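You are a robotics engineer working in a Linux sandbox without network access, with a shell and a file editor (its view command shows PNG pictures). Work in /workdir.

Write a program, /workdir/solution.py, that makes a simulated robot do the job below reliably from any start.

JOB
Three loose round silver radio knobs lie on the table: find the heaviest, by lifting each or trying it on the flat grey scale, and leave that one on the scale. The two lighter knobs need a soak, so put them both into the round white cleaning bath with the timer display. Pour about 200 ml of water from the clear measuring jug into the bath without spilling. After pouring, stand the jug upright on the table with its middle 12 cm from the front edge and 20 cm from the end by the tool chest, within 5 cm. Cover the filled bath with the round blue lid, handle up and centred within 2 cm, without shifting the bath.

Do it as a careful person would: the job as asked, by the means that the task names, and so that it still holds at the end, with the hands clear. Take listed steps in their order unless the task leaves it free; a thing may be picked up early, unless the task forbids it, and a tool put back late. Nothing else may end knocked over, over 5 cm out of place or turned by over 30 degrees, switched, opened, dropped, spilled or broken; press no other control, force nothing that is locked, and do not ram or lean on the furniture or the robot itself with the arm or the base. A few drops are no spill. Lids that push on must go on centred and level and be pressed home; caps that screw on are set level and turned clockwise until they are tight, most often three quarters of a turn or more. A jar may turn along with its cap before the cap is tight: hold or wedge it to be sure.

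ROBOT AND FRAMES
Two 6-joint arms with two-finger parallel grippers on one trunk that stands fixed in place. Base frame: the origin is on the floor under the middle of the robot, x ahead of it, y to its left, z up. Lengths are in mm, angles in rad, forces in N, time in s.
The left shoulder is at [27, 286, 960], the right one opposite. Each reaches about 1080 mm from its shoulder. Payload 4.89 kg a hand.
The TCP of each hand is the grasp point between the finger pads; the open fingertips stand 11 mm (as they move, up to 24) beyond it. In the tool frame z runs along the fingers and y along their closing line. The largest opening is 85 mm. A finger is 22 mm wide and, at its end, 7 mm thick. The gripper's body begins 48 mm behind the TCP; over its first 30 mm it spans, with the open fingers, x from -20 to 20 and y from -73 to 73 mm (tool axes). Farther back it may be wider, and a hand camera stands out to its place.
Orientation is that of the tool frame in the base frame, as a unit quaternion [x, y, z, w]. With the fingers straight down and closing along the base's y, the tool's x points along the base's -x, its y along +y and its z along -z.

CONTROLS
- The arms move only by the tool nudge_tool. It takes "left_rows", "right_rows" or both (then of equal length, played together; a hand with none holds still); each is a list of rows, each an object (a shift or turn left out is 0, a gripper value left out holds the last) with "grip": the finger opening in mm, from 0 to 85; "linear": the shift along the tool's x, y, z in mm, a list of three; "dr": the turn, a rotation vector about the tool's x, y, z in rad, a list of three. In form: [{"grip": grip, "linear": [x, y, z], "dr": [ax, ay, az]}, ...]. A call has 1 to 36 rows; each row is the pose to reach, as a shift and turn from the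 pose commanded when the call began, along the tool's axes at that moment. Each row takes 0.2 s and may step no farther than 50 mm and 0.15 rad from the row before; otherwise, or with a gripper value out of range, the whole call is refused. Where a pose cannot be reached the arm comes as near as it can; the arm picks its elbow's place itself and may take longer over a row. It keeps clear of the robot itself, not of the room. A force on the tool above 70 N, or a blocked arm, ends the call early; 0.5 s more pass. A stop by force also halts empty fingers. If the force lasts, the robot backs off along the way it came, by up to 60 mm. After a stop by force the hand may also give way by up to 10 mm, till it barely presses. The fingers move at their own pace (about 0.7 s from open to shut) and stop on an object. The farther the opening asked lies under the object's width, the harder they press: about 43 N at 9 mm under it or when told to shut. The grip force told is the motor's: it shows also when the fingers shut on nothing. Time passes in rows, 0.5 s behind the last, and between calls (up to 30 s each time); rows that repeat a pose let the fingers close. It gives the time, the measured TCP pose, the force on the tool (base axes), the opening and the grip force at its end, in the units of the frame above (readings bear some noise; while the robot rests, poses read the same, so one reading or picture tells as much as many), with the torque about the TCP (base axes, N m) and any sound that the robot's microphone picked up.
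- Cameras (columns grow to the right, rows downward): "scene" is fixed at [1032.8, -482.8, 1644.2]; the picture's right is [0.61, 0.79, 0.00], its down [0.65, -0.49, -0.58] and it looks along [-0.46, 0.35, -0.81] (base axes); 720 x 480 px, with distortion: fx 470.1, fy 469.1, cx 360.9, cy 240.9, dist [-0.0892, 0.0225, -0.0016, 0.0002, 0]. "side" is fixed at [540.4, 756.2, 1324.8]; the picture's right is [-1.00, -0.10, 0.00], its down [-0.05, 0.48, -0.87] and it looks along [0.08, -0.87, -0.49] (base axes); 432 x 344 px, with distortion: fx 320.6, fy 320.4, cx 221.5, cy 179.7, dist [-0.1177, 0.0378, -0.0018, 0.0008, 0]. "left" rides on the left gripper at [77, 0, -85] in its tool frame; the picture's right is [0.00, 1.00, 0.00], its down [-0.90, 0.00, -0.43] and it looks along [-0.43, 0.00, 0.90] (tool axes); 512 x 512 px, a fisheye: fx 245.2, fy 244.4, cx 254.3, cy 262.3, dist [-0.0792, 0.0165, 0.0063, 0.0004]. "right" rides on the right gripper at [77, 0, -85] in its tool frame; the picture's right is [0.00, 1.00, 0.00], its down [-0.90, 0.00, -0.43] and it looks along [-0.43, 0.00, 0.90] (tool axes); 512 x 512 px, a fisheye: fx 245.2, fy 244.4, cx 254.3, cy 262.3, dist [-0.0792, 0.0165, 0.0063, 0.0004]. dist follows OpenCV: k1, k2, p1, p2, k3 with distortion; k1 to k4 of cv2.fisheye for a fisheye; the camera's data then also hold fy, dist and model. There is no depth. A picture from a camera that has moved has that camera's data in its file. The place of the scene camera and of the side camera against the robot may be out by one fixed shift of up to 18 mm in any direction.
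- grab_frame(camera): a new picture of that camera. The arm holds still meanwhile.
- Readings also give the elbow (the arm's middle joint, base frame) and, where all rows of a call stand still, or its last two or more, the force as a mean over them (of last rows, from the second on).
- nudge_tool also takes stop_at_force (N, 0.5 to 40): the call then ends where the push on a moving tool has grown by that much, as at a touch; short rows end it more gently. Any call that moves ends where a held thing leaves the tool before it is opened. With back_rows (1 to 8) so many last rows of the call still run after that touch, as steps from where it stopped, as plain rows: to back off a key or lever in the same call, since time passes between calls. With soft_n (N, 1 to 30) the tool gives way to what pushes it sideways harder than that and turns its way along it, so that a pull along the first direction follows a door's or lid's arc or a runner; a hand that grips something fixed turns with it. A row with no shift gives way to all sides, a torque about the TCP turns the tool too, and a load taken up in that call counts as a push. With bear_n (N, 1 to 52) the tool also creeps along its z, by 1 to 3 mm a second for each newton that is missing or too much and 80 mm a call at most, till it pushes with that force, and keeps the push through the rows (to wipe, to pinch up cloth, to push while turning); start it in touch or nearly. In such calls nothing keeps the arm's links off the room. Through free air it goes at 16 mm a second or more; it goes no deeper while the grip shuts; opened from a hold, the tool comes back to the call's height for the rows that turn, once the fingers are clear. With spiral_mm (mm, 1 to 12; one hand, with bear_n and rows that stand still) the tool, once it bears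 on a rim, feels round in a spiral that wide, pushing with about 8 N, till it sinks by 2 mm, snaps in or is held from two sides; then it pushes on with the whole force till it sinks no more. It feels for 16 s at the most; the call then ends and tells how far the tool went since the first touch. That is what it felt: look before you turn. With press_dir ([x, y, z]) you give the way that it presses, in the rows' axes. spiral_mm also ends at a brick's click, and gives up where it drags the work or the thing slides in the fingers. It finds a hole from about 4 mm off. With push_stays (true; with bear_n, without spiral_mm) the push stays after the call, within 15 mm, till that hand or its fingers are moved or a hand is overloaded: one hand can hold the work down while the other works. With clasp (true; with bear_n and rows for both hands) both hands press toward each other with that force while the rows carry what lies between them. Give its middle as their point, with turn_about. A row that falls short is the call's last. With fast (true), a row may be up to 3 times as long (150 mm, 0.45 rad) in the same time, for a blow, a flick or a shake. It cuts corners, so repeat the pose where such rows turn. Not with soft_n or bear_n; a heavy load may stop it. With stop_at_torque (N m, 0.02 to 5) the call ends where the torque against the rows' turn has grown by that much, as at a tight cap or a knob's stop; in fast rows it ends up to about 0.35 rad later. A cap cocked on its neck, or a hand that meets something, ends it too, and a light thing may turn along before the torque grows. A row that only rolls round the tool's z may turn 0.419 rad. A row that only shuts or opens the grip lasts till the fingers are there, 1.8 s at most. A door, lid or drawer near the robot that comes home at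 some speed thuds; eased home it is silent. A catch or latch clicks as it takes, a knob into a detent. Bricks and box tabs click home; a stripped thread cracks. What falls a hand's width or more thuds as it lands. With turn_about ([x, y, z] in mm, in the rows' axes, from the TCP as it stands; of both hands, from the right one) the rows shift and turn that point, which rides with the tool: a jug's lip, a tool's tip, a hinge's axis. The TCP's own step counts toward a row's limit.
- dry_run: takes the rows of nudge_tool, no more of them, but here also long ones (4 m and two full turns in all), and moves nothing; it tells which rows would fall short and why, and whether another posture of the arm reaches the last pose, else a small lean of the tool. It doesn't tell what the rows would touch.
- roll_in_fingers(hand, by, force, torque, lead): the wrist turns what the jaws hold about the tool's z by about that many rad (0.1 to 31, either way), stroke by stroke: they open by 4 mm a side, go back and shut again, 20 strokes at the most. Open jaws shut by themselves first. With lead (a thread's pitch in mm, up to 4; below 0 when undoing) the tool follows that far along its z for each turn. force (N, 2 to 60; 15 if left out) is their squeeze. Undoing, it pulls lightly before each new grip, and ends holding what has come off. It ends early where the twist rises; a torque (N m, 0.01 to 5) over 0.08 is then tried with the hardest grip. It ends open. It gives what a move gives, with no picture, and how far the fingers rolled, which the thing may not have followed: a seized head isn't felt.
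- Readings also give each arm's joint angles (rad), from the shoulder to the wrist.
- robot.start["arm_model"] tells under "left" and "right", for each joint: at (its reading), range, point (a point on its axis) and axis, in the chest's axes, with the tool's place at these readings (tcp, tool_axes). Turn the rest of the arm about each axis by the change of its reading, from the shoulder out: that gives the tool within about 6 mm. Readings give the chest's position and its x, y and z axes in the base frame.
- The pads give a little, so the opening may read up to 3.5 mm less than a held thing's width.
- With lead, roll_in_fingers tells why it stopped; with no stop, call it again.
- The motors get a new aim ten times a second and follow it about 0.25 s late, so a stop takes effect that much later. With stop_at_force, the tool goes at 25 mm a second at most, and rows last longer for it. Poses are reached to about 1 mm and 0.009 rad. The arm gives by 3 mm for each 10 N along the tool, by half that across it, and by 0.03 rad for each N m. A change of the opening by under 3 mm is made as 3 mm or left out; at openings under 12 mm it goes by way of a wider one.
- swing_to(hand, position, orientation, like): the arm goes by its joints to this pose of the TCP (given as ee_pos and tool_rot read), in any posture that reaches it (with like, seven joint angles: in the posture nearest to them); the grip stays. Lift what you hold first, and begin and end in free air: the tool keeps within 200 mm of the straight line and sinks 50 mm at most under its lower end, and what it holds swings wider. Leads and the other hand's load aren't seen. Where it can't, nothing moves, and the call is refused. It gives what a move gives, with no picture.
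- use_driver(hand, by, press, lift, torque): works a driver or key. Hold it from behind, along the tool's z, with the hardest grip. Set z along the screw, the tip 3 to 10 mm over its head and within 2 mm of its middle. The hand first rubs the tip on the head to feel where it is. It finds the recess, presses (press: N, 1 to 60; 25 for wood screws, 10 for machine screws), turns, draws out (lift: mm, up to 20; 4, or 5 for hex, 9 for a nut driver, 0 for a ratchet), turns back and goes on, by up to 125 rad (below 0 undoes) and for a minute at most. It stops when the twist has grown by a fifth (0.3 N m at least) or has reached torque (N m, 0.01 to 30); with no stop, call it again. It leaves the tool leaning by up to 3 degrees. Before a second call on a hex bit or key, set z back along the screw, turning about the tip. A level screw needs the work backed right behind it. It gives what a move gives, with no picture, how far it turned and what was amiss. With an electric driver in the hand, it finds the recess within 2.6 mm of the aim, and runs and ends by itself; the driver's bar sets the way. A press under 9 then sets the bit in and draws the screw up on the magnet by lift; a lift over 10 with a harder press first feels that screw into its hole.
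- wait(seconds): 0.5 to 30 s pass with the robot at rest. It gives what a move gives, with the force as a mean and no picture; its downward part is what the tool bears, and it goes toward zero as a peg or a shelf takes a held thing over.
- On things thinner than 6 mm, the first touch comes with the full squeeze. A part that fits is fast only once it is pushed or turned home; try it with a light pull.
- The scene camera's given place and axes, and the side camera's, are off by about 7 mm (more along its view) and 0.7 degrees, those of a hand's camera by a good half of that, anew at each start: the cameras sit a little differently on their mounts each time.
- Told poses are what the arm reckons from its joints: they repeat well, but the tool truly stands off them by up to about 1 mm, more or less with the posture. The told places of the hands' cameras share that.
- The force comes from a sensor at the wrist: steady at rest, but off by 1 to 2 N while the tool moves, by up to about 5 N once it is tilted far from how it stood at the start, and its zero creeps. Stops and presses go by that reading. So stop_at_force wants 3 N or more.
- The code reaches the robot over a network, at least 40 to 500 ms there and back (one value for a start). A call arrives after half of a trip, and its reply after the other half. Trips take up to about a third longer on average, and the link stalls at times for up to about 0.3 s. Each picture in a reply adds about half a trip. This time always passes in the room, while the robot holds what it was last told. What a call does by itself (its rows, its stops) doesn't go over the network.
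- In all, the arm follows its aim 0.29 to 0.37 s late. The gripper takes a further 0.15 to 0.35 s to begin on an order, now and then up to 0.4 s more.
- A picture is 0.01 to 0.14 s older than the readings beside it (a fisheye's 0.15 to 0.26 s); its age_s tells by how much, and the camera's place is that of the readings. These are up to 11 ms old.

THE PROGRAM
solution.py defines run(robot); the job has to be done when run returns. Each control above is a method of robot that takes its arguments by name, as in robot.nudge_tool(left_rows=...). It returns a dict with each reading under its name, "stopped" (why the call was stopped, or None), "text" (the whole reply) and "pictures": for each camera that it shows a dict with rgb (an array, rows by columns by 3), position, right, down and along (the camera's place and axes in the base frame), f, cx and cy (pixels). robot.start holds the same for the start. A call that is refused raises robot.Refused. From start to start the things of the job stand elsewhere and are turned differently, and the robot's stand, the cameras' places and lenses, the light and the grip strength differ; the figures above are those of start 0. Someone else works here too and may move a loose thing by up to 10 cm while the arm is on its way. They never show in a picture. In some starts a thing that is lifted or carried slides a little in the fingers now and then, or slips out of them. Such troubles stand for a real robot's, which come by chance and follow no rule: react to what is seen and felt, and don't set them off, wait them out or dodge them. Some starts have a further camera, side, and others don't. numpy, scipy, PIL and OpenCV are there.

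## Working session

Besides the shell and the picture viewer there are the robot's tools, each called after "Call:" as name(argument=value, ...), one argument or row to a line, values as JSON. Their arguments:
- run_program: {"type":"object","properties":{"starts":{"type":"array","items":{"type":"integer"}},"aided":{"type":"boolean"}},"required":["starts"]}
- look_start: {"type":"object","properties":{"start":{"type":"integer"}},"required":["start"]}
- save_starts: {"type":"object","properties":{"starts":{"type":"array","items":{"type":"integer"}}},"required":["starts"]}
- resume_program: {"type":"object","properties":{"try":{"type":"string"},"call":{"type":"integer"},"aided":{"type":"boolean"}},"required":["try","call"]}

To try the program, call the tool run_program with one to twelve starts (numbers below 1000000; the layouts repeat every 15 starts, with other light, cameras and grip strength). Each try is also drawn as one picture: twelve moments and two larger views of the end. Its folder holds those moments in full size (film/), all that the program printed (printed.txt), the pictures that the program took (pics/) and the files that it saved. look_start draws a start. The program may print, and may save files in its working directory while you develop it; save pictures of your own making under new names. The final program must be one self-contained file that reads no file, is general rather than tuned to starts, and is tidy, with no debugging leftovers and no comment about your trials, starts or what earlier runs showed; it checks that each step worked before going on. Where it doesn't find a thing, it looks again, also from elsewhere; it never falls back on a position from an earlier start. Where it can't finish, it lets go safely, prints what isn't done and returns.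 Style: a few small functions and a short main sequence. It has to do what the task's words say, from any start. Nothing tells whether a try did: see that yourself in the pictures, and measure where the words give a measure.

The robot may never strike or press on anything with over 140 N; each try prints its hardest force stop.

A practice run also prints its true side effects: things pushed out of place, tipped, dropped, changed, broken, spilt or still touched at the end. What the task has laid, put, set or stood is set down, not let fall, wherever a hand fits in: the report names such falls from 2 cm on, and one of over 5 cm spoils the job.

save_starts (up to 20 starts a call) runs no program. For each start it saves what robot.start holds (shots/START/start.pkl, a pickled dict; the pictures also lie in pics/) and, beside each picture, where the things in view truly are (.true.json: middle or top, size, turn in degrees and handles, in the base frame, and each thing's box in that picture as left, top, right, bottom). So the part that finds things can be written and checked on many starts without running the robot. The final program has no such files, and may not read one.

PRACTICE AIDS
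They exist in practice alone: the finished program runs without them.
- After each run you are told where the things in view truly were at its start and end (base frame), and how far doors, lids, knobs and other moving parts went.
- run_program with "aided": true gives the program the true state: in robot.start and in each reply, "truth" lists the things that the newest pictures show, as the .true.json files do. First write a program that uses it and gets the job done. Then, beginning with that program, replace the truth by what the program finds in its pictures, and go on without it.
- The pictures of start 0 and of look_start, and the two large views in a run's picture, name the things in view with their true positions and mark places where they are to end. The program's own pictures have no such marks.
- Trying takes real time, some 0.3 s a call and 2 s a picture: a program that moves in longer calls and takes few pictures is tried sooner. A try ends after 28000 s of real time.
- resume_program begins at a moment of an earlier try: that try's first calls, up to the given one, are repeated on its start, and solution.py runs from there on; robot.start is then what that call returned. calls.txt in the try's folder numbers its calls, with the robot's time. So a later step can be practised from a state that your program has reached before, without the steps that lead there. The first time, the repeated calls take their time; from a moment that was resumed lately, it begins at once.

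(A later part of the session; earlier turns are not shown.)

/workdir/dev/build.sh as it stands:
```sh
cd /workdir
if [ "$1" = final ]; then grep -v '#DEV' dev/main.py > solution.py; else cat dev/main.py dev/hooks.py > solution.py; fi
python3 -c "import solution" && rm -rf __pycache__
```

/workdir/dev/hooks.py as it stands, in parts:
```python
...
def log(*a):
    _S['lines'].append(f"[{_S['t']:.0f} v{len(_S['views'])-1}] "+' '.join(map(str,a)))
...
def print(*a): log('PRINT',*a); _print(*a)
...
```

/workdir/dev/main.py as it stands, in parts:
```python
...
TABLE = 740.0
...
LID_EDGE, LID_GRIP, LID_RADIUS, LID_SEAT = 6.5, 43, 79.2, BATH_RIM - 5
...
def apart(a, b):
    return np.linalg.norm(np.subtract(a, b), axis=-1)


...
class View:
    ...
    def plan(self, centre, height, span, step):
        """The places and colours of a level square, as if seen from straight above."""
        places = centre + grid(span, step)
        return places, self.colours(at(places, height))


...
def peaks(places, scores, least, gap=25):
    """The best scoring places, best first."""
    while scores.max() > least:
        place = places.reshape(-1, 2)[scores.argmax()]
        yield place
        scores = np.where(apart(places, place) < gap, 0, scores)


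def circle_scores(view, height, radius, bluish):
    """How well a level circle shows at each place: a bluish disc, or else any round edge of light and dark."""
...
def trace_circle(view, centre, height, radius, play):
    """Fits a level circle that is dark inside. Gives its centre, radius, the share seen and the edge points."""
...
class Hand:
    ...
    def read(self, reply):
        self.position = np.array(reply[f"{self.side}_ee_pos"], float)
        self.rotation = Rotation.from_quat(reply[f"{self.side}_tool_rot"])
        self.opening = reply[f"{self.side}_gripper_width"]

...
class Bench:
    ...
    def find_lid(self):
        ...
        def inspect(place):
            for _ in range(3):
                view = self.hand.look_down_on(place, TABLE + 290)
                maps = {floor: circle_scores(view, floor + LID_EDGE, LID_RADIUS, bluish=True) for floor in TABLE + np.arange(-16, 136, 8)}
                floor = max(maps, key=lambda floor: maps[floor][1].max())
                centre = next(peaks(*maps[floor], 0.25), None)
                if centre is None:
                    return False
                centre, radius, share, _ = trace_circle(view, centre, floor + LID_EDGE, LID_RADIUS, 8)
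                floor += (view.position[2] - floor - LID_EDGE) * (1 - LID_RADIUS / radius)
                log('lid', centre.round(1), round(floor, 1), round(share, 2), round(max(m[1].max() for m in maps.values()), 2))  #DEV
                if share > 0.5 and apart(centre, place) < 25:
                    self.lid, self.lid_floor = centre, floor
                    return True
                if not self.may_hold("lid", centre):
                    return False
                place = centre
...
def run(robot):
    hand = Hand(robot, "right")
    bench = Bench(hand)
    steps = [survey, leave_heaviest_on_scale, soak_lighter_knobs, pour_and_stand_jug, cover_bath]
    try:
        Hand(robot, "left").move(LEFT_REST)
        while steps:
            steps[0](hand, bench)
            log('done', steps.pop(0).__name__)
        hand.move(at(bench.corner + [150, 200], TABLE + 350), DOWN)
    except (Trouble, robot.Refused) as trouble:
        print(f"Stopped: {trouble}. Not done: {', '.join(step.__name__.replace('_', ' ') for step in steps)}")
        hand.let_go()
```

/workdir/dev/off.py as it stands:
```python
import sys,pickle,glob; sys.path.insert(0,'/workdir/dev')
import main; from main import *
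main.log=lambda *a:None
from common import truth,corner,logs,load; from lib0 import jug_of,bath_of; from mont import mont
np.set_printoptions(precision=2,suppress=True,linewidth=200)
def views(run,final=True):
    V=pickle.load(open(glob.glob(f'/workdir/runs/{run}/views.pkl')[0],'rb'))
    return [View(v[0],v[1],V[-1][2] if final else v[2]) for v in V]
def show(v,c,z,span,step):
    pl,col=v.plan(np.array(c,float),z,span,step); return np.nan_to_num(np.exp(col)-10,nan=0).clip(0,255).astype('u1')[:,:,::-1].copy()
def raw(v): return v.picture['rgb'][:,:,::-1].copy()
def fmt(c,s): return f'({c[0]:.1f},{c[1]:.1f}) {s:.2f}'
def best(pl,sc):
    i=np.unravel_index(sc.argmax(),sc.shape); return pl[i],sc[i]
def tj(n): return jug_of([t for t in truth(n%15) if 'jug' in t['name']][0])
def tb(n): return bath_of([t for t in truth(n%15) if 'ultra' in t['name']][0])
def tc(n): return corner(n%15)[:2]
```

```bash
cd /workdir && cat runs/007_start13/log.txt | cut -c1-260; cat dev/common.py dev/mont.py
```

```text
[8 v1] suggest lid (130, 130) [[109.0, 380.0]]
[10 v2] lid [488.5  20.7] 77.8 0.92
[26 v6] mount [-3.1 -2.9 -7. ] [-0.24 -0.47 -0.49] 0.45
[31 v8] suggest jug (130, 130) [[71.0, 118.0], [251.0, 98.0], [291.0, 470.0]]
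[33 v9] jug [ 436.9 -250.6] 49.2 0.99 360
[37 v12] handle -12 7.9 3.7
[40 v13] suggest scale (130, 130) [[351.0, 129.0]]
[42 v14] scale None
[46 v15] suggest scale (250, 120) [[437.0, 373.0]]
[51 v16] scale None
[53 v17] suggest scale (330, 330) []
[56 v18] suggest scale (150, 450) [[40.0, 589.0]]
[58 v19] scale (array([410.1809912 , 220.71710905]), 0)
[61 v20] suggest bath (150, 450) []
[65 v21] suggest bath (400, 520) []
[69 v22] suggest bath (330, 330) [[441.0, 150.0], [397.0, 212.0]]
[74 v23] bath [ 812.  -219.6] 68.0 1.0
[76 v24] suggest knob (470, 200) [[197.0, 256.0], [325.0, 303.0]]
[81 v25] knob [ 566.2 -110.2] [0.82 0.23]
[84 v26] suggest knob (330, 330) [[324.0, 304.0], [303.0, 418.0]]
[86 v27] knob [694.  -64.3] [0.86 0.15]
[88 v28] suggest knob (330, 330) [[304.0, 418.0]]
[90 v29] knob [673.5  50.5] [-0.07  0.79]
[90 v29] done survey
[93 v30] knob [ 566.2 -109.6] [0.83]
[115 v32] PRINT The 29 mm knob weighs 14 g
[133 v33] knob [694.5 -64.5] [0.85]
[157 v35] PRINT The 29 mm knob weighs 14 g
[176 v36] knob [673.5  51.1] [0.79]
[198 v38] PRINT The 41 mm knob weighs 30 g
[198 v38] done leave_heaviest_on_scale
[206 v39] bath [ 812.2 -219.8] 68.1 0.97
[212 v40] knob [ 565.9 -107. ] [0.81]
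[241 v41] bath [ 812.  -219.9] 68.0 1.0
[246 v42] knob [693.9 -62. ] [0.84]
[260 v42] PRINT carry_knob: the fingers shut to 0 mm; trying again
[265 v44] suggest knob (330, 330) [[256.0, 376.0], [481.0, 124.0]]
[267 v45] knob [624.7   7.6] [0.85]
[288 v45] done soak_lighter_knobs
[295 v46] jug [ 437.  -250.6] 49.2 0.98 359
[298 v47] lid [481.5  21. ] 79.3 0.92
[303 v48] bath [ 811.9 -219.6] 68.0 1.0
[309 v49] jug [ 437.2 -250.5] 49.2 0.99 359
[313 v52] handle -12 7.7 3.8
[323 v53] jug at grip [ 0.2 -0. ] 0.57 -0.5
[340 v53] ready [ 937.1 -199.7 1016.3] tilt 46.2 w 48.5 gf 35.7 f [0.7, 0.6, -5.4] tq [-0.06, 0.0, -0.01] [('water jug', [931.0, -201.0, 939.0], 50)]
[353 v53] final 65.1 keep 159 [ 917.8 -202.6 1015.5] tilt 65.46 w 48.5 gf 35.6 f [0.8, 0.2, -4.1] tq [-0.01, -0.05, 0.02] [('water jug', [938.0, -200.0, 941.0], 69)]
[368 v53] STOP stopped in row 8 (right hand): the force on the tool changed by as much as was asked; the  [566.8, -155.5, 866.5] [-0.4, -0.1, -2.3]
[378 v54] jug [ 495.5 -167. ] 23.5 0.99 155
[380 v55] jug [ 496.2 -166.8] 23.2 0.97 153
[380 v55] PRINT 207 ml poured
[380 v55] done pour_and_stand_jug
[385 v56] bath [ 812. -220.] 68.1 0.97
[390 v57] lid [481.4  21. ] 79.3 0.9
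[398 v57] lid at [481.8  21.2 783. ] tilt 0.26 w 45.2 gf 0.1 f [-0.3, -0.6, 1.0] tq [0.09, -0.04, 0.01] [('bath lid', [480.0, 20.0, 756.0], 0)]
[400 v57] lid held [481.8  21.1 783.1] tilt 0.16 w 24.8 gf 40.3 f [-0.4, -0.9, 1.3] tq [0.11, -0.05, -0.01] [('bath lid', [480.0, 21.0, 756.0], 0)]
[406 v57] lid over [ 812.5 -220.3  933.1] tilt 0.16 w 25.2 gf 39.5 f [0.1, -0.2, -0.2] tq [0.01, 0.03, 0.0] [('bath lid', [811.0, -221.0, 907.0], 5)]
[410 v57] STOP stopped in row 11 (right hand): the force on the tool changed by as much as was asked; the [811.8, -220.0, 902.8] [-0.3, -0.9, 0.9]
[412 v57] lid down [ 811.7 -220.   902.8] tilt 0.62 w 45.6 gf 0.0 f [-0.6, -0.7, 0.5] tq [0.1, -0.07, 0.0] [('bath lid', [810.0, -220.0, 871.0], 0)]
[419 v58] covered [-1.3  0.3] 77.5 0.88
[419 v58] done <lambda>
[424 v58] end
import pickle, json, glob, numpy as np, cv2
def load(n): return pickle.load(open(f'/workdir/shots/{n}/start.pkl','rb'))
def truth(n):
    out=[]
    for f in sorted(glob.glob(f'/workdir/shots/{n}/pics/*.true.json')):
        for t in json.load(open(f))['things']:
            key=(t['name'],tuple(t.get('centre',t.get('top'))))
            if key not in [(u['name'],tuple(u.get('centre',u.get('top')))) for u in out]: out.append(t)
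    return out
def pic(path):
    d=json.load(open(path.replace('.png','.json')))
    for k in ('position','right','down','along','dist'): d[k]=np.array(d[k],float)
    d['rgb']=cv2.imread(path)[:,:,::-1].copy(); return d
def project(c,P):
    v=(np.asarray(P,float)-c['position'])@np.array([c['right'],c['down'],c['along']]).T
    k=c['dist']
    if c['model']=='fisheye':
        r=np.hypot(v[...,0],v[...,1])+1e-9; th=np.arctan2(r,v[...,2]); t2=th*th
        s=th*(1+t2*(k[0]+t2*(k[1]+t2*(k[2]+t2*k[3]))))/r
        x,y=v[...,0]*s,v[...,1]*s
    else:
        a,b=v[...,0]/v[...,2],v[...,1]/v[...,2]; r2=a*a+b*b; s=1+r2*(k[0]+r2*(k[1]+r2*k[4]))
        x=a*s+2*k[2]*a*b+k[3]*(r2+2*a*a); y=b*s+k[2]*(r2+2*b*b)+2*k[3]*a*b
    return np.stack([c['cx']+c['f']*x,c['cy']+c['fy']*y],-1)
def plane(c,o,u,v,ur,vr,res=.25,grid=10):
    U,V=np.meshgrid(np.arange(*ur,res),np.arange(*vr,res))
    px=project(c,np.array(o,float)+U[...,None]*np.array(u,float)+V[...,None]*np.array(v,float)).astype('f4')
    im=cv2.remap(c['rgb'],px[...,0],px[...,1],cv2.INTER_CUBIC)[:,:,::-1].copy()
    if grid:
        for a in range(int(np.ceil(ur[0]/grid))*grid,int(ur[1]),grid):
            for b in range(int(np.ceil(vr[0]/grid))*grid,int(vr[1]),grid):
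                cv2.circle(im,(int((a-ur[0])/res),int((b-vr[0])/res)),2 if a%50==0 and b%50==0 else 1,(0,0,255) if a%50==0 or b%50==0 else (255,0,0),-1)
    return im
def ray(c,px):
    K=np.array([[c['f'],0,c['cx']],[0,c['fy'],c['cy']],[0,0,1.]])
    p=np.array(px,float).reshape(-1,1,2)
    u=(cv2.fisheye.undistortPoints(p,K,c['dist']) if c['model']=='fisheye' else cv2.undistortPoints(p,K,c['dist'])).reshape(-1,2)
    d=u[:,:1]*c['right']+u[:,1:]*c['down']+c['along']; return d/np.linalg.norm(d,axis=1)[:,None]
def onz(c,px,z):
    d=ray(c,px); return c['position']+d*((z-c['position'][2])/d[:,2:])
def corner(n):
    t=[t for t in truth(n) if t['name']=='table end'][0]['top']; return np.array([t[0]-110,t[1]-190,0])
def tri(obs):
    A=np.zeros((3,3)); b=np.zeros(3)
    for n,cam,px in obs:
        c=load(n)['pictures'][cam]; d=ray(c,px)[0]; M=np.eye(3)-np.outer(d,d); A+=M; b+=M@(c['position']-corner(n))
    return np.linalg.solve(A,b).round()
def logs(n,run='006'):
    log=pickle.load(open(f'/workdir/runs/{run}_start{n}/log.pkl','rb'))
    for l in log:
        for k in ('position','right','down','along','dist'): l[1][k]=np.array(l[1][k],float)
    return log
import sys,cv2,numpy as np
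def mont(files,out,cols=3,scale=1.):
    ims=[cv2.imread(f) if isinstance(f,str) else f for f in files]
    h=max(i.shape[0] for i in ims); w=max(i.shape[1] for i in ims)
    ims=[cv2.copyMakeBorder(i,0,h-i.shape[0],0,w-i.shape[1],cv2.BORDER_CONSTANT) for i in ims]
    while len(ims)%cols: ims.append(np.zeros_like(ims[0]))
    m=np.vstack([np.hstack(ims[i:i+cols]) for i in range(0,len(ims),cols)])
    if scale!=1: m=cv2.resize(m,None,fx=scale,fy=scale,interpolation=cv2.INTER_AREA if scale<1 else cv2.INTER_CUBIC)
    cv2.imwrite(out,m)
if __name__=='__main__':
    mont(sys.argv[4:],sys.argv[1],int(sys.argv[2]),float(sys.argv[3]))
```

View /workdir/start0/pics/000_scene.png

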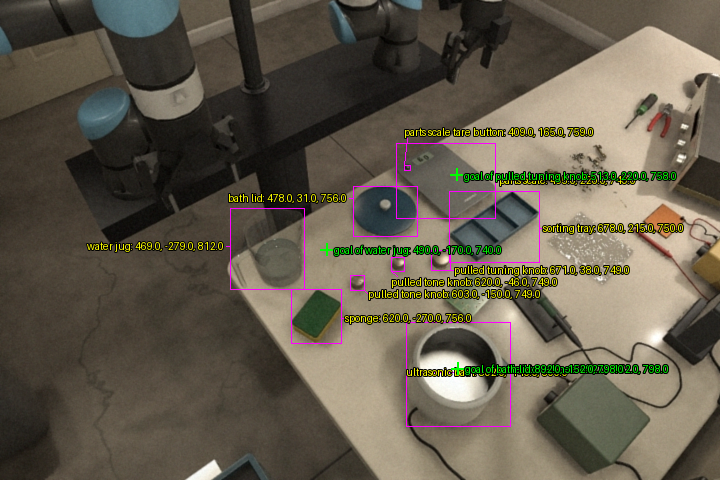

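```bash
cd /workdir && cat > dev/t1.py <<'E'
from off import *
for run,idx in (('007_start13',[2,47,57,58,56,48]),('007_start5',[2,-1,-2,-3]),('007_start1',[2])):
    V=views(run)
    for i in idx:
        view=V[i]
        maps = {floor: circle_scores(view, floor + LID_EDGE, LID_RADIUS, bluish=True) for floor in TABLE + np.arange(-16, 136, 8)}
        floor = max(maps, key=lambda floor: maps[floor][1].max())
        c,s=best(*maps[floor])
        pl,col=view.plan(c,floor+LID_EDGE,200,2)
        d=apart(pl,c); ins=(d>25)&(d<70); out=d>90
        a=np.nanmedian(col[ins],0); b=np.nanmedian(col[out],0)
        print(run,i,floor,fmt(c,s),'R-G',round(a[0]-a[1]-b[0]+b[1],2),'R-B',round(a[0]-a[2]-b[0]+b[2],2),trace_circle(view,c,floor+LID_EDGE,LID_RADIUS,8)[:3])
E
cd dev && time python3 t1.py
```

```text
007_start13 2 740.0 (481.3,20.6) 0.66 R-G -0.32 R-B -0.54 (array([481.69,  21.  ]), np.float64(79.33973836710963), 0.925)
007_start13 47 740.0 (481.7,20.5) 0.67 R-G -0.34 R-B -0.57 (array([481.51,  21.03]), np.float64(79.33616625732132), 0.925)
007_start13 57 740.0 (481.8,20.4) 0.66 R-G -0.33 R-B -0.53 (array([481.39,  21.02]), np.float64(79.31890708777344), 0.9166666666666666)
007_start13 58 852.0 (812.0,-220.7) 0.51 R-G -0.29 R-B -0.5 (array([ 810.66, -219.74]), np.float64(80.37166268417509), 0.875)
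007_start13 56 852.0 (812.6,-221.0) 0.33 R-G -0.05 R-B -0.11 (array([ 808.3 , -221.54]), np.float64(77.47809349597847), 0.5666666666666667)
007_start13 48 812.0 (1130.9,-2.1) 0.23 R-G -0.16 R-B -0.12 (array([1132.99,   -2.83]), np.float64(78.34537589617939), 0.38333333333333336)
007_start5 2 740.0 (430.5,-30.0) 0.62 R-G -0.33 R-B -0.54 (array([431.09, -29.33]), np.float64(79.1578094649834), 0.95)
007_start5 -1 852.0 (787.4,-315.9) 0.51 R-G -0.27 R-B -0.47 (array([ 787.05, -316.09]), np.float64(81.1312590063814), 0.825)
007_start5 -2 740.0 (432.1,-28.5) 0.65 R-G -0.32 R-B -0.52 (array([431.06, -29.28]), np.float64(79.17220563710295), 0.8916666666666667)
007_start5 -3 852.0 (790.5,-317.4) 0.32 R-G -0.04 R-B -0.1 (array([ 791.73, -313.95]), np.float64(78.1912997232947), 0.5)
007_start1 2 740.0 (502.5,28.9) 0.68 R-G -0.31 R-B -0.52 (array([501.53,  28.64]), np.float64(79.32663755816787), 0.975)
real	0m20.227s
user	0m20.021s
sys	0m0.707s
```

```bash
cd /workdir && python3 - <<'E'
p='dev/main.py'; s=open(p).read()
s=s.replace("centre = next(peaks(*maps[floor], 0.25), None)","centre = next(peaks(*maps[floor], 0.41), None)")
s=s.replace("""            steps[0](hand, bench)
            log('done', steps.pop(0).__name__)
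""","""            steps[0](hand, bench)
            log('done', steps[0].__name__)  #DEV
            del steps[0]
""")
open(p,'w').write(s)
E
sh dev/build.sh
```

```text
(no output)
```

Call:
run_program(
  starts=[1,17,4,6,10,12,14,15],
  aided=true,
)

```text
start 1: the program ran to its end; ended at 652 s after 304 calls; force stops 0; side effects: none; picture: runs/008_start1/film.png
truly, at the start (base frame, mm): pulled tuning knob middle [696.0, 16.0, 749.0], turned 162.0 degrees; parts scale pan top [513.0, 220.0, 758.0], turned -90.0 degrees; pulled tone knob middle [791.0, -67.0, 749.0], turned -44.0 degrees; ultrasonic bath middle [930.0, -186.0, 800.0], turned -90.0 degrees; pulled tone knob middle [604.0, -135.0, 749.0], turned -53.0 degrees; water jug middle [439.0, -225.0, 812.0], turned 14.0 degrees; table end top [480.0, -180.0, 740.0], turned -90.0 degrees; bath lid middle [500.0, 28.0, 756.0], turned 3.0 degrees; parts scale middle [495.0, 220.0, 749.0], turned -90.0 degrees; sorting tray middle [678.0, 215.0, 750.0], turned -90.0 degrees; parts scale tare button middle [409.0, 165.0, 759.0], slid to -0.0 (shut 0.0, open 2.0); sponge middle [620.0, -270.0, 756.0]
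truly, at the end (base frame, mm): pulled tuning knob middle [510.0, 220.0, 767.0], turned 163.0 degrees; parts scale pan top [513.0, 220.0, 758.0], turned -90.0 degrees; pulled tone knob middle [929.0, -189.0, 804.0], turned 14.0 degrees; ultrasonic bath middle [932.0, -186.0, 800.0], turned -92.0 degrees; pulled tone knob middle [965.0, -181.0, 804.0], turned -41.0 degrees; water jug middle [510.0, -164.0, 812.0], turned 10.0 degrees; table end top [480.0, -180.0, 740.0], turned -90.0 degrees; bath lid middle [943.0, -187.0, 871.0], turned 7.0 degrees; sponge middle [620.0, -270.0, 756.0]; bath start button middle [838.0, -217.0, 774.0], slid to -0.0 (shut 0.0, open 2.0)
truly, parts that move: parts scale tare button slides from 0 (shut) to 2 (open) mm: -0 at the start, -0 to -0 on the way, -0 at the end; bath start button slides from 0 (shut) to 2 (open) mm: -0 at the start, -0 to -0 on the way, -0 at the end; dial cord pulley turns from 0 (shut) to 360 (open) degrees: 0 at the start, 0 to 0 on the way, 0 at the end; soldering station heat knob turns from 0 (shut) to 270 (open) degrees: 0 at the start, 0 to 0 on the way, 0 at the end; soldering station power button slides from 0 (shut) to 2 (open) mm: -0 at the start, -0 to -0 on the way, -0 at the end; dial cord pulley turns from 0 (shut) to 360 (open) degrees: 0 at the start, 0 to 0 on the way, 0 at the end; dial cord pulley turns from 0 (shut) to 360 (open) degrees: -0 at the start, -0 to -0 on the way, -0 at the end; dial cord pulley turns from 0 (shut) to 360 (open) degrees: -0 at the start, -0 to -0 on the way, -0 at the end
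The 29 mm knob weighs 14 g
The 29 mm knob weighs 14 g
The 41 mm knob weighs 30 g
177 ml poured
179 ml poured
186 ml poured

start 17: the program ran to its end; ended at 599 s after 303 calls; force stops 0; side effects: none; picture: runs/008_start17/film.png
truly, at the start (base frame, mm): pulled tuning knob middle [676.0, 116.0, 749.0], turned 69.0 degrees; parts scale pan top [513.0, 270.0, 758.0], turned -90.0 degrees; pulled tone knob middle [653.0, 12.0, 749.0], turned 116.0 degrees; ultrasonic bath middle [902.0, -97.0, 800.0], turned -101.0 degrees; pulled tone knob middle [613.0, -104.0, 749.0], turned 142.0 degrees; water jug middle [477.0, -188.0, 812.0], turned 106.0 degrees; table end top [480.0, -130.0, 740.0], turned -90.0 degrees; bath lid middle [480.0, 70.0, 756.0], turned -90.0 degrees; sponge middle [620.0, -220.0, 756.0]; parts scale middle [495.0, 270.0, 749.0], turned -90.0 degrees; parts scale tare button middle [409.0, 215.0, 759.0], slid to -0.0 (shut 0.0, open 2.0); sorting tray middle [678.0, 265.0, 750.0], turned -90.0 degrees; bath start button middle [804.0, -114.0, 774.0], slid to -0.0 (shut 0.0, open 2.0)
truly, at the end (base frame, mm): pulled tuning knob middle [512.0, 269.0, 767.0], turned 144.0 degrees; parts scale pan top [513.0, 270.0, 758.0], turned -90.0 degrees; pulled tone knob middle [931.0, -93.0, 804.0], turned 138.0 degrees; ultrasonic bath middle [902.0, -97.0, 800.0], turned -101.0 degrees; pulled tone knob middle [897.0, -107.0, 804.0], turned -152.0 degrees; water jug middle [504.0, -114.0, 812.0], turned 16.0 degrees; table end top [480.0, -130.0, 740.0], turned -90.0 degrees; bath lid middle [480.0, 70.0, 756.0], turned -90.0 degrees; sponge middle [620.0, -220.0, 756.0]; bath start button middle [804.0, -114.0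, 774.0], slid to -0.0 (shut 0.0, open 2.0); tuner circuit board middle [780.0, 75.0, 749.0], turned -82.0 degrees; parts scale tare button middle [409.0, 215.0, 759.0], slid to -0.0 (shut 0.0, open 2.0); parts scale middle [495.0, 270.0, 749.0], turned -90.0 degrees; sorting tray middle [678.0, 265.0, 750.0], turned -90.0 degrees; dial cord pulley middle [647.0, 515.0, 756.0], turned to 0.0 degrees (shut 0.0, open 360.0)
truly, parts that move: parts scale tare button slides from 0 (shut) to 2 (open) mm: -0 at the start, -0 to -0 on the way, -0 at the end; bath start button slides from 0 (shut) to 2 (open) mm: -0 at the start, -0 to -0 on the way, -0 at the end; dial cord pulley turns from 0 (shut) to 360 (open) degrees: 0 at the start, 0 to 0 on the way, 0 at the end; soldering station heat knob turns from 0 (shut) to 270 (open) degrees: 0 at the start, 0 to 0 on the way, 0 at the end; soldering station power button slides from 0 (shut) to 2 (open) mm: -0 at the start, -0 to -0 on the way, -0 at the end; dial cord pulley turns from 0 (shut) to 360 (open) degrees: 0 at the start, 0 to 0 on the way, 0 at the end; dial cord pulley turns from 0 (shut) to 360 (open) degrees: -0 at the start, -0 to -0 on the way, -0 at the end; dial cord pulley turns from 0 (shut) to 360 (open) degrees: -0 at the start, -0 to -0 on the way, -0 at the end
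The 29 mm knob weighs 14 g
The 29 mm knob weighs 14 g
The 41 mm knob weighs 30 g
carry_knob: the fingers shut to 0 mm; trying again
179 ml poured
178 ml poured
180 ml poured
Stopped: only 180 ml came out. Not done: pour and stand jug, cover bath

start 4: the program ran to its end; ended at 533 s after 264 calls; force stops 0; side effects: none; picture: runs/008_start4/film.png
truly, at the start (base frame, mm): pulled tuning knob middle [688.0, 53.0, 749.0], turned 173.0 degrees; parts scale pan top [513.0, 220.0, 758.0], turned -90.0 degrees; pulled tone knob middle [691.0, -34.0, 749.0], turned 31.0 degrees; ultrasonic bath middle [872.0, -196.0, 800.0], turned -7.0 degrees; pulled tone knob middle [655.0, -105.0, 749.0], turned -14.0 degrees; water jug middle [444.0, -270.0, 812.0], turned 86.0 degrees; table end top [480.0, -180.0, 740.0], turned -90.0 degrees; bath lid middle [523.0, 22.0, 756.0], turned -94.0 degrees; parts scale middle [495.0, 220.0, 749.0], turned -90.0 degrees; parts scale tare button middle [409.0, 165.0, 759.0], slid to -0.0 (shut 0.0, open 2.0); sponge middle [620.0, -270.0, 756.0]
truly, at the end (base frame, mm): pulled tuning knob middle [511.0, 220.0, 767.0], turned 173.0 degrees; parts scale pan top [513.0, 220.0, 758.0], turned -90.0 degrees; pulled tone knob middle [859.0, -190.0, 804.0], turned 41.0 degrees; ultrasonic bath middle [873.0, -198.0, 800.0], turned -11.0 degrees; pulled tone knob middle [892.0, -183.0, 804.0], turned -1.0 degrees; water jug middle [512.0, -164.0, 812.0], turned 10.0 degrees; table end top [480.0, -180.0, 740.0], turned -90.0 degrees; bath lid middle [875.0, -188.0, 871.0], turned -90.0 degrees; sponge middle [620.0, -270.0, 756.0]
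truly, parts that move: parts scale tare button slides from 0 (shut) to 2 (open) mm: -0 at the start, -0 to -0 on the way, -0 at the end; bath start button slides from 0 (shut) to 2 (open) mm: -0 at the start, -0 to -0 on the way, -0 at the end; soldering station heat knob turns from 0 (shut) to 270 (open) degrees: 0 at the start, 0 to 0 on the way, 0 at the end; soldering station power button slides from 0 (shut) to 2 (open) mm: -0 at the start, -0 to -0 on the way, -0 at the end; dial cord pulley turns from 0 (shut) to 360 (open) degrees: 0 at the start, 0 to 0 on the way, 0 at the end; dial cord pulley turns from 0 (shut) to 360 (open) degrees: 0 at the start, 0 to 0 on the way, 0 at the end; dial cord pulley turns from 0 (shut) to 360 (open) degrees: -0 at the start, -0 to -0 on the way, -0 at the end; dial cord pulley turns from 0 (shut) to 360 (open) degrees: -0 at the start, -0 to -0 on the way, -0 at the end
The 29 mm knob weighs 14 g
The 29 mm knob weighs 14 g
The 41 mm knob weighs 30 g
175 ml poured
212 ml poured

start 6: the program ran to its end; ended at 447 s after 258 calls; force stops 0; side effects: none; picture: runs/008_start6/film.png
truly, at the start (base frame, mm): pulled tuning knob middle [639.0, 4.0, 749.0], turned 130.0 degrees; parts scale pan top [463.0, 170.0, 758.0], turned -90.0 degrees; pulled tone knob middle [585.0, -83.0, 749.0], turned -29.0 degrees; ultrasonic bath middle [764.0, -313.0, 800.0], turned -36.0 degrees; pulled tone knob middle [505.0, -145.0, 749.0], turned -5.0 degrees; water jug middle [410.0, -305.0, 812.0], turned -90.0 degrees; table end top [430.0, -230.0, 740.0], turned -90.0 degrees; bath lid middle [430.0, -30.0, 756.0], turned -90.0 degrees; sponge middle [570.0, -320.0, 756.0]; parts scale tare button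 middle [359.0, 115.0, 759.0], slid to -0.0 (shut 0.0, open 2.0); parts scale middle [445.0, 170.0, 749.0], turned -90.0 degrees; bath start button middle [738.0, -408.0, 774.0], slid to -0.0 (shut 0.0, open 2.0)
truly, at the end (base frame, mm): pulled tuning knob middle [460.0, 169.0, 767.0], turned 130.0 degrees; parts scale pan top [463.0, 170.0, 758.0], turned -90.0 degrees; pulled tone knob middle [789.0, -301.0, 804.0], turned -5.0 degrees; ultrasonic bath middle [764.0, -313.0, 800.0], turned -37.0 degrees; pulled tone knob middle [754.0, -306.0, 804.0], turned 2.0 degrees; water jug middle [455.0, -215.0, 812.0], turned 3.0 degrees; table end top [430.0, -230.0, 740.0], turned -90.0 degrees; bath lid middle [771.0, -305.0, 871.0], turned -88.0 degrees; sponge middle [570.0, -320.0, 756.0]; dial cord pulley middle [597.0, 415.0, 756.0], turned to 0.0 degrees (shut 0.0, open 360.0)
truly, parts that move: parts scale tare button slides from 0 (shut) to 2 (open) mm: -0 at the start, -0 to -0 on the way, -0 at the end; bath start button slides from 0 (shut) to 2 (open) mm: -0 at the start, -0 to -0 on the way, -0 at the end; dial cord pulley turns from 0 (shut) to 360 (open) degrees: 0 at the start, 0 to 0 on the way, 0 at the end; soldering station power button slides from 0 (shut) to 2 (open) mm: -0 at the start, -0 to -0 on the way, -0 at the end; soldering station heat knob turns from 0 (shut) to 270 (open) degrees: 0 at the start, 0 to 0 on the way, 0 at the end; dial cord pulley turns from 0 (shut) to 360 (open) degrees: 0 at the start, 0 to 0 on the way, 0 at the end; dial cord pulley turns from 0 (shut) to 360 (open) degrees: -0 at the start, -0 to -0 on the way, -0 at the end; dial cord pulley turns from 0 (shut) to 360 (open) degrees: -0 at the start, -0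 to -0 on the way, -0 at the end
The 29 mm knob weighs 14 g
The 29 mm knob weighs 14 g
The 41 mm knob weighs 30 g
174 ml poured
183 ml poured

start 10: the program ran to its end; ended at 527 s after 256 calls; force stops 0; side effects: none; picture: runs/008_start10/film.png
truly, at the start (base frame, mm): pulled tuning knob middle [641.0, 63.0, 749.0], turned -51.0 degrees; parts scale pan top [513.0, 220.0, 758.0], turned -90.0 degrees; pulled tone knob middle [711.0, -64.0, 749.0], turned 23.0 degrees; ultrasonic bath middle [854.0, -140.0, 800.0], turned -101.0 degrees; pulled tone knob middle [651.0, -97.0, 749.0], turned -90.0 degrees; water jug middle [416.0, -265.0, 812.0], turned 93.0 degrees; table end top [480.0, -180.0, 740.0], turned -90.0 degrees; bath lid middle [480.0, 20.0, 756.0], turned -90.0 degrees; sponge middle [620.0, -270.0, 756.0]; bath start button middle [756.0, -156.0, 774.0], slid to -0.0 (shut 0.0, open 2.0); parts scale tare button middle [409.0, 165.0, 759.0], slid to -0.0 (shut 0.0, open 2.0); parts scale middle [495.0, 220.0, 749.0], turned -90.0 degrees
truly, at the end (base frame, mm): pulled tuning knob middle [510.0, 220.0, 767.0], turned -96.0 degrees; parts scale pan top [513.0, 220.0, 758.0], turned -90.0 degrees; pulled tone knob middle [849.0, -147.0, 804.0], turned 43.0 degrees; ultrasonic bath middle [854.0, -140.0, 800.0], turned -102.0 degrees; pulled tone knob middle [882.0, -136.0, 804.0], turned -71.0 degrees; water jug middle [507.0, -164.0, 812.0], turned 12.0 degrees; table end top [480.0, -180.0, 740.0], turned -90.0 degrees; bath lid middle [865.0, -144.0, 871.0], turned -89.0 degrees; sponge middle [620.0, -270.0, 756.0]; bath start button middle [756.0, -155.0, 774.0], slid to -0.0 (shut 0.0, open 2.0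)
truly, parts that move: bath start button slides from 0 (shut) to 2 (open) mm: -0 at the start, -0 to -0 on the way, -0 at the end; parts scale tare button slides from 0 (shut) to 2 (open) mm: -0 at the start, -0 to -0 on the way, -0 at the end; soldering station heat knob turns from 0 (shut) to 270 (open) degrees: 0 at the start, 0 to 0 on the way, 0 at the end; soldering station power button slides from 0 (shut) to 2 (open) mm: -0 at the start, -0 to -0 on the way, -0 at the end; dial cord pulley turns from 0 (shut) to 360 (open) degrees: 0 at the start, 0 to 0 on the way, 0 at the end; dial cord pulley turns from 0 (shut) to 360 (open) degrees: -0 at the start, -0 to -0 on the way, -0 at the end; dial cord pulley turns from 0 (shut) to 360 (open) degrees: -0 at the start, -0 to -0 on the way, -0 at the end
The 29 mm knob weighs 14 g
The 29 mm knob weighs 14 g
The 41 mm knob weighs 30 g
177 ml poured
184 ml poured

start 12: the program ran to its end; ended at 494 s after 270 calls; force stops 0; side effects: none; picture: runs/008_start12/film.png
truly, at the start (base frame, mm): pulled tuning knob middle [629.0, 19.0, 749.0], turned -168.0 degrees; parts scale pan top [463.0, 220.0, 758.0], turned -90.0 degrees; pulled tone knob middle [625.0, -80.0, 749.0], turned -78.0 degrees; ultrasonic bath middle [813.0, -162.0, 800.0], turned -23.0 degrees; pulled tone knob middle [608.0, -145.0, 749.0], turned -66.0 degrees; water jug middle [393.0, -218.0, 812.0], turned 74.0 degrees; table end top [430.0, -180.0, 740.0], turned -90.0 degrees; bath lid middle [430.0, 20.0, 756.0], turned -90.0 degrees; parts scale tare button middle [359.0, 165.0, 759.0], slid to -0.0 (shut 0.0, open 2.0); sponge middle [570.0, -270.0, 756.0]
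truly, at the end (base frame, mm): pulled tuning knob middle [460.0, 218.0, 767.0], turned -169.0 degrees; parts scale pan top [463.0, 220.0, 758.0], turned -90.0 degrees; pulled tone knob middle [836.0, -147.0, 804.0], turned -65.0 degrees; ultrasonic bath middle [814.0, -163.0, 800.0], turned -24.0 degrees; pulled tone knob middle [802.0, -160.0, 804.0], turned -47.0 degrees; water jug middle [458.0, -166.0, 812.0], turned 15.0 degrees; table end top [430.0, -180.0, 740.0], turned -90.0 degrees; bath lid middle [819.0, -151.0, 871.0], turned -90.0 degrees; sponge middle [570.0, -270.0, 756.0]; three pulley bracket middle [605.0, 462.0, 753.0], turned -90.0 degrees
truly, parts that move: parts scale tare button slides from 0 (shut) to 2 (open) mm: -0 at the start, -0 to -0 on the way, -0 at the end; bath start button slides from 0 (shut) to 2 (open) mm: -0 at the start, -0 to -0 on the way, -0 at the end; dial cord pulley turns from 0 (shut) to 360 (open) degrees: 0 at the start, 0 to 0 on the way, 0 at the end; soldering station heat knob turns from 0 (shut) to 270 (open) degrees: 0 at the start, 0 to 0 on the way, 0 at the end; soldering station power button slides from 0 (shut) to 2 (open) mm: -0 at the start, -0 to -0 on the way, -0 at the end; dial cord pulley turns from 0 (shut) to 360 (open) degrees: 0 at the start, 0 to 0 on the way, 0 at the end; dial cord pulley turns from 0 (shut) to 360 (open) degrees: -0 at the start, -0 to -0 on the way, -0 at the end; dial cord pulley turns from 0 (shut) to 360 (open) degrees: -0 at the start, -0 to -0 on the way, -0 at the end
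pick_knob: the fingers shut to 0 mm; trying again
The 29 mm knob weighs 14 g
The 29 mm knob weighs 14 g
The 41 mm knob weighs 30 g
170 ml poured
183 ml poured

start 14: the program ran to its end; ended at 458 s after 251 calls; force stops 0; side effects: none; picture: runs/008_start14/film.png
truly, at the start (base frame, mm): pulled tuning knob middle [677.0, 5.0, 749.0], turned -156.0 degrees; parts scale pan top [513.0, 170.0, 758.0], turned -90.0 degrees; pulled tone knob middle [688.0, -173.0, 749.0], turned -80.0 degrees; ultrasonic bath middle [854.0, -230.0, 800.0], turned -168.0 degrees; pulled tone knob middle [571.0, -223.0, 749.0], turned 34.0 degrees; water jug middle [460.0, -305.0, 812.0], turned -90.0 degrees; table end top [480.0, -230.0, 740.0], turned -90.0 degrees; bath lid middle [480.0, -30.0, 756.0], turned -90.0 degrees; parts scale tare button middle [409.0, 115.0, 759.0], slid to -0.0 (shut 0.0, open 2.0); parts scale middle [495.0, 170.0, 749.0], turned -90.0 degrees
truly, at the end (base frame, mm): pulled tuning knob middle [510.0, 170.0, 767.0], turned -156.0 degrees; parts scale pan top [513.0, 170.0, 758.0], turned -90.0 degrees; pulled tone knob middle [873.0, -239.0, 804.0], turned -69.0 degrees; ultrasonic bath middle [854.0, -230.0, 800.0], turned -168.0 degrees; pulled tone knob middle [839.0, -246.0, 804.0], turned 42.0 degrees; water jug middle [511.0, -215.0, 812.0], turned 4.0 degrees; table end top [480.0, -230.0, 740.0], turned -90.0 degrees; bath lid middle [855.0, -241.0, 871.0], turned -89.0 degrees; sponge middle [620.0, -320.0, 756.0]; bath start button middle [800.0, -147.0, 774.0], slid to -0.0 (shut 0.0, open 2.0)
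truly, parts that move: parts scale tare button slides from 0 (shut) to 2 (open) mm: -0 at the start, -0 to -0 on the way, -0 at the end; bath start button slides from 0 (shut) to 2 (open) mm: -0 at the start, -0 to -0 on the way, -0 at the end; soldering station heat knob turns from 0 (shut) to 270 (open) degrees: 0 at the start, 0 to 0 on the way, 0 at the end; soldering station power button slides from 0 (shut) to 2 (open) mm: -0 at the start, -0 to -0 on the way, -0 at the end; dial cord pulley turns from 0 (shut) to 360 (open) degrees: 0 at the start, 0 to 0 on the way, 0 at the end; dial cord pulley turns from 0 (shut) to 360 (open) degrees: 0 at the start, 0 to 0 on the way, 0 at the end; dial cord pulley turns from 0 (shut) to 360 (open) degrees: -0 at the start, -0 to -0 on the way, -0 at the end; dial cord pulley turns from 0 (shut) to 360 (open) degrees: -0 at the start, -0 to -0 on the way, -0 at the end
The 29 mm knob weighs 14 g
pick_knob: the fingers shut to 0 mm; trying again
carry_knob: the held thing slipped out; trying again
The 29 mm knob weighs 14 g
The 41 mm knob weighs 30 g
202 ml poured

start 15: the program ran to its end; ended at 485 s after 238 calls; force stops 0; side effects: none; picture: runs/008_start15/film.png
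truly, at the start (base frame, mm): pulled tuning knob middle [671.0, 38.0, 749.0], turned -180.0 degrees; parts scale pan top [513.0, 220.0, 758.0], turned -90.0 degrees; pulled tone knob middle [620.0, -46.0, 749.0], turned 174.0 degrees; ultrasonic bath middle [892.0, -140.0, 800.0], turned -180.0 degrees; pulled tone knob middle [603.0, -150.0, 749.0], turned 22.0 degrees; water jug middle [469.0, -279.0, 812.0], turned -87.0 degrees; table end top [480.0, -180.0, 740.0], turned -90.0 degrees; bath lid middle [478.0, 31.0, 756.0], turned -94.0 degrees; sponge middle [620.0, -270.0, 756.0]; parts scale middle [495.0, 220.0, 749.0], turned -90.0 degrees; parts scale tare button middle [409.0, 165.0, 759.0], slid to -0.0 (shut 0.0, open 2.0); sorting tray middle [678.0, 215.0, 750.0], turned -90.0 degrees
truly, at the end (base frame, mm): pulled tuning knob middle [510.0, 218.0, 767.0], turned -180.0 degrees; parts scale pan top [513.0, 220.0, 758.0], turned -90.0 degrees; pulled tone knob middle [909.0, -148.0, 804.0], turned 172.0 degrees; ultrasonic bath middle [892.0, -140.0, 800.0], turned 180.0 degrees; pulled tone knob middle [875.0, -159.0, 804.0], turned 61.0 degrees; water jug middle [511.0, -164.0, 812.0], turned 9.0 degrees; table end top [480.0, -180.0, 740.0], turned -90.0 degrees; bath lid middle [891.0, -154.0, 871.0], turned -92.0 degrees; sponge middle [620.0, -270.0, 756.0]
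truly, parts that move: parts scale tare button slides from 0 (shut) to 2 (open) mm: -0 at the start, -0 to -0 on the way, -0 at the end; bath start button slides from 0 (shut) to 2 (open) mm: -0 at the start, -0 to -0 on the way, -0 at the end; soldering station heat knob turns from 0 (shut) to 270 (open) degrees: 0 at the start, 0 to 0 on the way, 0 at the end; soldering station power button slides from 0 (shut) to 2 (open) mm: -0 at the start, -0 to -0 on the way, -0 at the end; dial cord pulley turns from 0 (shut) to 360 (open) degrees: 0 at the start, 0 to 0 on the way, 0 at the end; dial cord pulley turns from 0 (shut) to 360 (open) degrees: 0 at the start, 0 to 0 on the way, 0 at the end; dial cord pulley turns from 0 (shut) to 360 (open) degrees: -0 at the start, -0 to -0 on the way, -0 at the end; dial cord pulley turns from 0 (shut) to 360 (open) degrees: -0 at the start, -0 to -0 on the way, -0 at the end
pick_knob: the fingers shut to 0 mm; trying again
The 29 mm knob weighs 14 g
The 29 mm knob weighs 14 g
The 41 mm knob weighs 30 g
213 ml poured
```

```bash
cd /workdir; for n in 1 17 4 6; do echo == $n; grep -E "\] (jug \[|jug at|held|up |near|ready|final|back|PRINT.*ml)" runs/008_start$n/log.txt | sed -e "s/ f \[.*tq \[[^]]*\]//" -e "s/'water jug', //" | cut -c1-150 | head -28; done
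```

```text
== 1
[49 v12] jug [ 426.9 -228.3] 59.6 0.99 445
[316 v42] jug [ 427.  -228.3] 59.4 0.98 444
[332 v45] jug [ 426.8 -228.4] 59.4 0.98 444
[347 v49] jug at grip [-0.2 -0.5] 0.55 0.1
[350 v50] held [ 503.1 -208.3  852.4] tilt 0.41 w 49.1 gf 28.3 [([444.0, -224.0, 812.0], 0)]
[353 v50] up [ 502.9 -208.3  996.6] tilt 0.34 w 48.8 gf 27.9 [([444.0, -224.0, 955.0], 2)]
[359 v51] near [ 882.  -195.3  994.9] tilt 0.36 w 48.8 gf 27.1 [([822.0, -205.0, 953.0], 1)]
[367 v52] ready [1068.1 -164.6 1015.9] tilt 46.29 w 48.8 gf 27.9 [([1057.0, -167.0, 943.0], 48)]
[379 v52] final 60.6 keep 244 [1056.8 -166.6 1013.3] tilt 60.55 w 48.8 gf 28.0 [([1064.0, -166.0, 940.0], 62)]
[387 v53] back [ 882.2 -194.9  996.9] tilt 0.11 w 48.8 gf 27.4 [([822.0, -205.0, 955.0], 2)]
[405 v54] jug [ 497.4 -166. ] 38.2 0.98 271
[406 v55] jug [ 497.8 -166.3] 37.8 0.98 267
[406 v55] PRINT 177 ml poured
[422 v58] jug [ 497.7 -166.1] 37.8 0.99 267
[438 v62] jug at grip [-0.8 -1.1] 0.62 0.5
[440 v63] held [ 575.3 -155.   853.1] tilt 0.57 w 49.7 gf 29.3 [([515.0, -164.0, 812.0], 0)]
[444 v63] up [ 575.4 -155.5  996.1] tilt 0.57 w 48.8 gf 26.6 [([516.0, -164.0, 953.0], 2)]
[448 v64] near [ 883.1 -194.   996.2] tilt 0.11 w 48.8 gf 27.1 [([823.0, -204.0, 954.0], 1)]
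[455 v65] ready [1068.2 -165.1 1016.2] tilt 46.3 w 48.8 gf 27.1 [([1057.0, -167.0, 943.0], 48)]
[467 v65] final 60.6 keep 244 [1056.5 -166.1 1012.9] tilt 60.3 w 48.8 gf 27.4 [([1064.0, -165.0, 939.0], 62)]
[475 v66] back [ 881.9 -193.4  998. ] tilt 0.16 w 48.8 gf 26.6 [([822.0, -203.0, 956.0], 1)]
[493 v67] jug [ 496.1 -165.1] 37.5 0.98 265
[493 v67] PRINT 179 ml poured
[508 v70] jug [ 496.5 -164.8] 37.4 0.99 264
[524 v74] jug at grip [-0.6 -0.8] 0.62 0.1
[526 v75] held [ 574.2 -153.7  852.6] tilt 0.0 w 50.0 gf 28.5 [([513.0, -162.0, 813.0], 1)]
[530 v75] up [ 574.7 -154.2  995.9] tilt 0.11 w 48.8 gf 26.2 [([514.0, -162.0, 954.0], 1)]
[534 v76] near [ 882.9 -194.3  997.2] tilt 0.11 w 48.8 gf 25.9 [([823.0, -204.0, 955.0], 1)]
== 17
[46 v12] jug [ 480.9 -203. ] 52.5 0.99 386
[340 v49] jug [ 480.8 -203.4] 52.9 0.97 390
[356 v52] jug [ 480.8 -203.3] 52.9 0.98 390
[369 v56] jug at grip [0.2 0.3] 0.69 0.4
[371 v57] held [ 459.2 -128.5  852.9] tilt 0.26 w 49.7 gf 37.7 [([476.0, -188.0, 812.0], 0)]
[374 v57] up [ 459.7 -129.2  996.3] tilt 0.26 w 48.8 gf 36.1 [([476.0, -187.0, 954.0], 2)]
[381 v58] near [ 852.9 -115.7  995.7] tilt 0.36 w 48.8 gf 36.7 [([794.0, -132.0, 954.0], 2)]
[388 v59] ready [1035.8  -68.  1016.4] tilt 46.19 w 48.8 gf 37.3 [([1025.0, -71.0, 943.0], 48)]
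[401 v59] final 63.4 keep 190 [1021.1  -71.6 1014.3] tilt 63.52 w 48.8 gf 36.2 [([1031.0, -69.0, 941.0], 65)]
[409 v60] back [ 853.6 -116.5  998. ] tilt 0.26 w 48.8 gf 36.8 [([795.0, -132.0, 955.0], 2)]
[427 v61] jug [ 490.1 -118.5] 30.8 0.97 211
[427 v61] PRINT 179 ml poured
[442 v64] jug [ 490.2 -118.5] 30.6 0.99 211
[457 v68] jug at grip [-0.  -1.1] 0.68 -0.1
[459 v69] held [565.7 -99.1 852.3] tilt 0.11 w 49.7 gf 37.4 [([506.0, -113.0, 812.0], 0)]
[462 v69] up [566.2 -99.4 996.9] tilt 0.11 w 49.1 gf 36.4 [([507.0, -114.0, 956.0], 1)]
[466 v70] near [ 853.  -117.4  997.4] tilt 0.26 w 49.1 gf 36.1 [([794.0, -132.0, 957.0], 1)]
[473 v71] ready [1035.3  -68.  1016.1] tilt 46.19 w 49.1 gf 36.7 [([1022.0, -71.0, 944.0], 47)]
[486 v71] final 63.4 keep 190 [1020.8  -71.8 1014.1] tilt 63.44 w 49.1 gf 35.7 [([1029.0, -69.0, 941.0], 64)]
[494 v72] back [ 853.6 -116.3  997.5] tilt 0.51 w 49.1 gf 36.3 [([795.0, -132.0, 956.0], 1)]
[512 v73] jug [ 489.6 -119.6] 30.8 0.97 212
[512 v73] PRINT 178 ml poured
[527 v76] jug [ 489.5 -119.6] 30.8 0.96 211
[542 v80] jug at grip [ 0.2 -0.9] 0.7 0.0
[544 v81] held [565.2 -97.8 852.5] tilt 0.51 w 49.1 gf 38.4 [([506.0, -114.0, 813.0], 0)]
[548 v81] up [564.2 -98.2 996.7] tilt 0.11 w 49.1 gf 37.6 [([506.0, -115.0, 956.0], 1)]
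[552 v82] near [ 853.7 -116.6  995.2] tilt 0.36 w 49.1 gf 37.6 [([795.0, -132.0, 954.0], 1)]
[559 v83] ready [1034.7  -67.4 1016.1] tilt 46.08 w 49.1 gf 37.8 [([1022.0, -70.0, 944.0], 47)]
== 4
[49 v12] jug [ 444.4 -284.8] 47.5 0.98 346
[288 v43] jug [ 444.3 -285. ] 47.4 0.99 345
[304 v46] jug [ 444.3 -284.8] 47.5 0.95 345
[317 v50] jug at grip [0.  0.3] 0.6 0.1
[319 v51] held [ 449.8 -207.6  852.8] tilt 0.26 w 49.6 gf 22.8 [([445.0, -269.0, 813.0], 0)]
[323 v51] up [ 450.1 -207.3  996.2] tilt 0.36 w 48.8 gf 21.6 [([446.0, -268.0, 954.0], 2)]
[328 v52] near [ 813.1 -195.2  996.3] tilt 0.41 w 48.8 gf 21.4 [([753.0, -207.0, 953.0], 2)]
[335 v53] ready [ 998.3 -160.7 1016.4] tilt 46.0 w 48.8 gf 21.1 [([987.0, -163.0, 943.0], 48)]
[349 v53] final 66.0 keep 145 [ 978.9 -164.4 1015.3] tilt 66.15 w 48.8 gf 20.9 [([993.0, -162.0, 942.0], 68)]
[357 v54] back [ 812.7 -195.3  997.3] tilt 0.16 w 48.8 gf 21.0 [([753.0, -206.0, 954.0], 2)]
[375 v55] jug [ 494.5 -167.3] 25.5 0.97 170
[375 v55] PRINT 175 ml poured
[390 v58] jug [ 495.1 -167.1] 25.3 0.97 168
[406 v62] jug at grip [-0.6 -1.6] 0.67 -0.2
[408 v63] held [ 571.3 -152.2  852.1] tilt 0.16 w 50.0 gf 22.7 [([510.0, -164.0, 813.0], 1)]
[411 v63] up [ 571.9 -151.9  996.4] tilt 0.41 w 49.2 gf 21.1 [([512.0, -164.0, 954.0], 2)]
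[415 v64] near [ 813.5 -195.5  995.8] tilt 0.34 w 48.8 gf 19.8 [([755.0, -206.0, 946.0], 4)]
[422 v65] ready [ 998.  -160.8 1016.4] tilt 45.98 w 48.8 gf 19.7 [([992.0, -162.0, 939.0], 50)]
[436 v65] final 66.0 keep 145 [ 978.5 -164.8 1015.1] tilt 66.43 w 48.8 gf 19.6 [([999.0, -161.0, 940.0], 70)]
[444 v66] back [ 812.4 -195.   997.2] tilt 0.41 w 48.8 gf 20.0 [([754.0, -206.0, 947.0], 4)]
[461 v67] jug [ 498.  -166.8] 20.3 0.96 130
[463 v68] jug [ 498.7 -166.5] 20.6 0.98 132
[463 v68] PRINT 212 ml poured
== 6
[41 v11] jug [ 408.6 -290.1] 54.2 0.97 400
[241 v40] jug [ 408.6 -290. ] 54.1 0.97 400
[257 v44] jug [ 408.7 -290.1] 54.1 0.97 400
[268 v48] jug at grip [-0.1  0.1] 0.62 -0.2
[270 v49] held [ 409.2 -368.   852.2] tilt 0.41 w 49.6 gf 35.8 [([409.0, -307.0, 812.0], 0)]
[273 v49] up [ 408.5 -366.8  996.4] tilt 0.26 w 49.3 gf 34.8 [([409.0, -306.0, 955.0], 1)]
[278 v50] near [ 708.3 -307.7  997. ] tilt 0.26 w 49.3 gf 34.5 [([648.0, -311.0, 956.0], 1)]
[285 v51] ready [ 895.2 -295.5 1016.1] tilt 45.95 w 49.3 gf 34.5 [([882.0, -296.0, 944.0], 47)]
[297 v51] final 62.9 keep 200 [ 881. -296. 1014.] tilt 62.98 w 49.3 gf 34.2 [([890.0, -295.0, 941.0], 64)]
[305 v52] back [ 708.6 -306.3  998.7] tilt 0.16 w 49.3 gf 34.1 [([648.0, -310.0, 957.0], 1)]
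[322 v53] jug [ 439.3 -217. ] 32.5 1.0 225
[322 v53] PRINT 174 ml poured
[334 v56] jug [ 439.2 -216.9] 32.8 0.99 228
[348 v60] jug at grip [-0.2 -0.6] 0.68 -0.4
[350 v61] held [ 517.  -212.1  852.1] tilt 0.49 w 49.3 gf 34.9 [([456.0, -216.0, 813.0], 0)]
[353 v61] up [ 516.3 -211.4  997.1] tilt 0.23 w 49.3 gf 35.0 [([456.0, -216.0, 956.0], 1)]
[357 v62] near [ 707.7 -307.2  996.5] tilt 0.11 w 49.3 gf 34.5 [([647.0, -311.0, 956.0], 1)]
[363 v63] ready [ 895.  -295.  1016.4] tilt 45.8 w 49.3 gf 34.5 [([882.0, -296.0, 944.0], 47)]
[375 v63] final 62.9 keep 200 [ 880.6 -296.5 1014.3] tilt 62.87 w 49.3 gf 34.6 [([889.0, -296.0, 942.0], 64)]
[383 v64] back [ 707.9 -307.   997. ] tilt 0.11 w 49.3 gf 34.9 [([647.0, -311.0, 956.0], 1)]
[400 v65] jug [ 438.6 -216.2] 31.5 0.98 217
[400 v65] PRINT 183 ml poured
```

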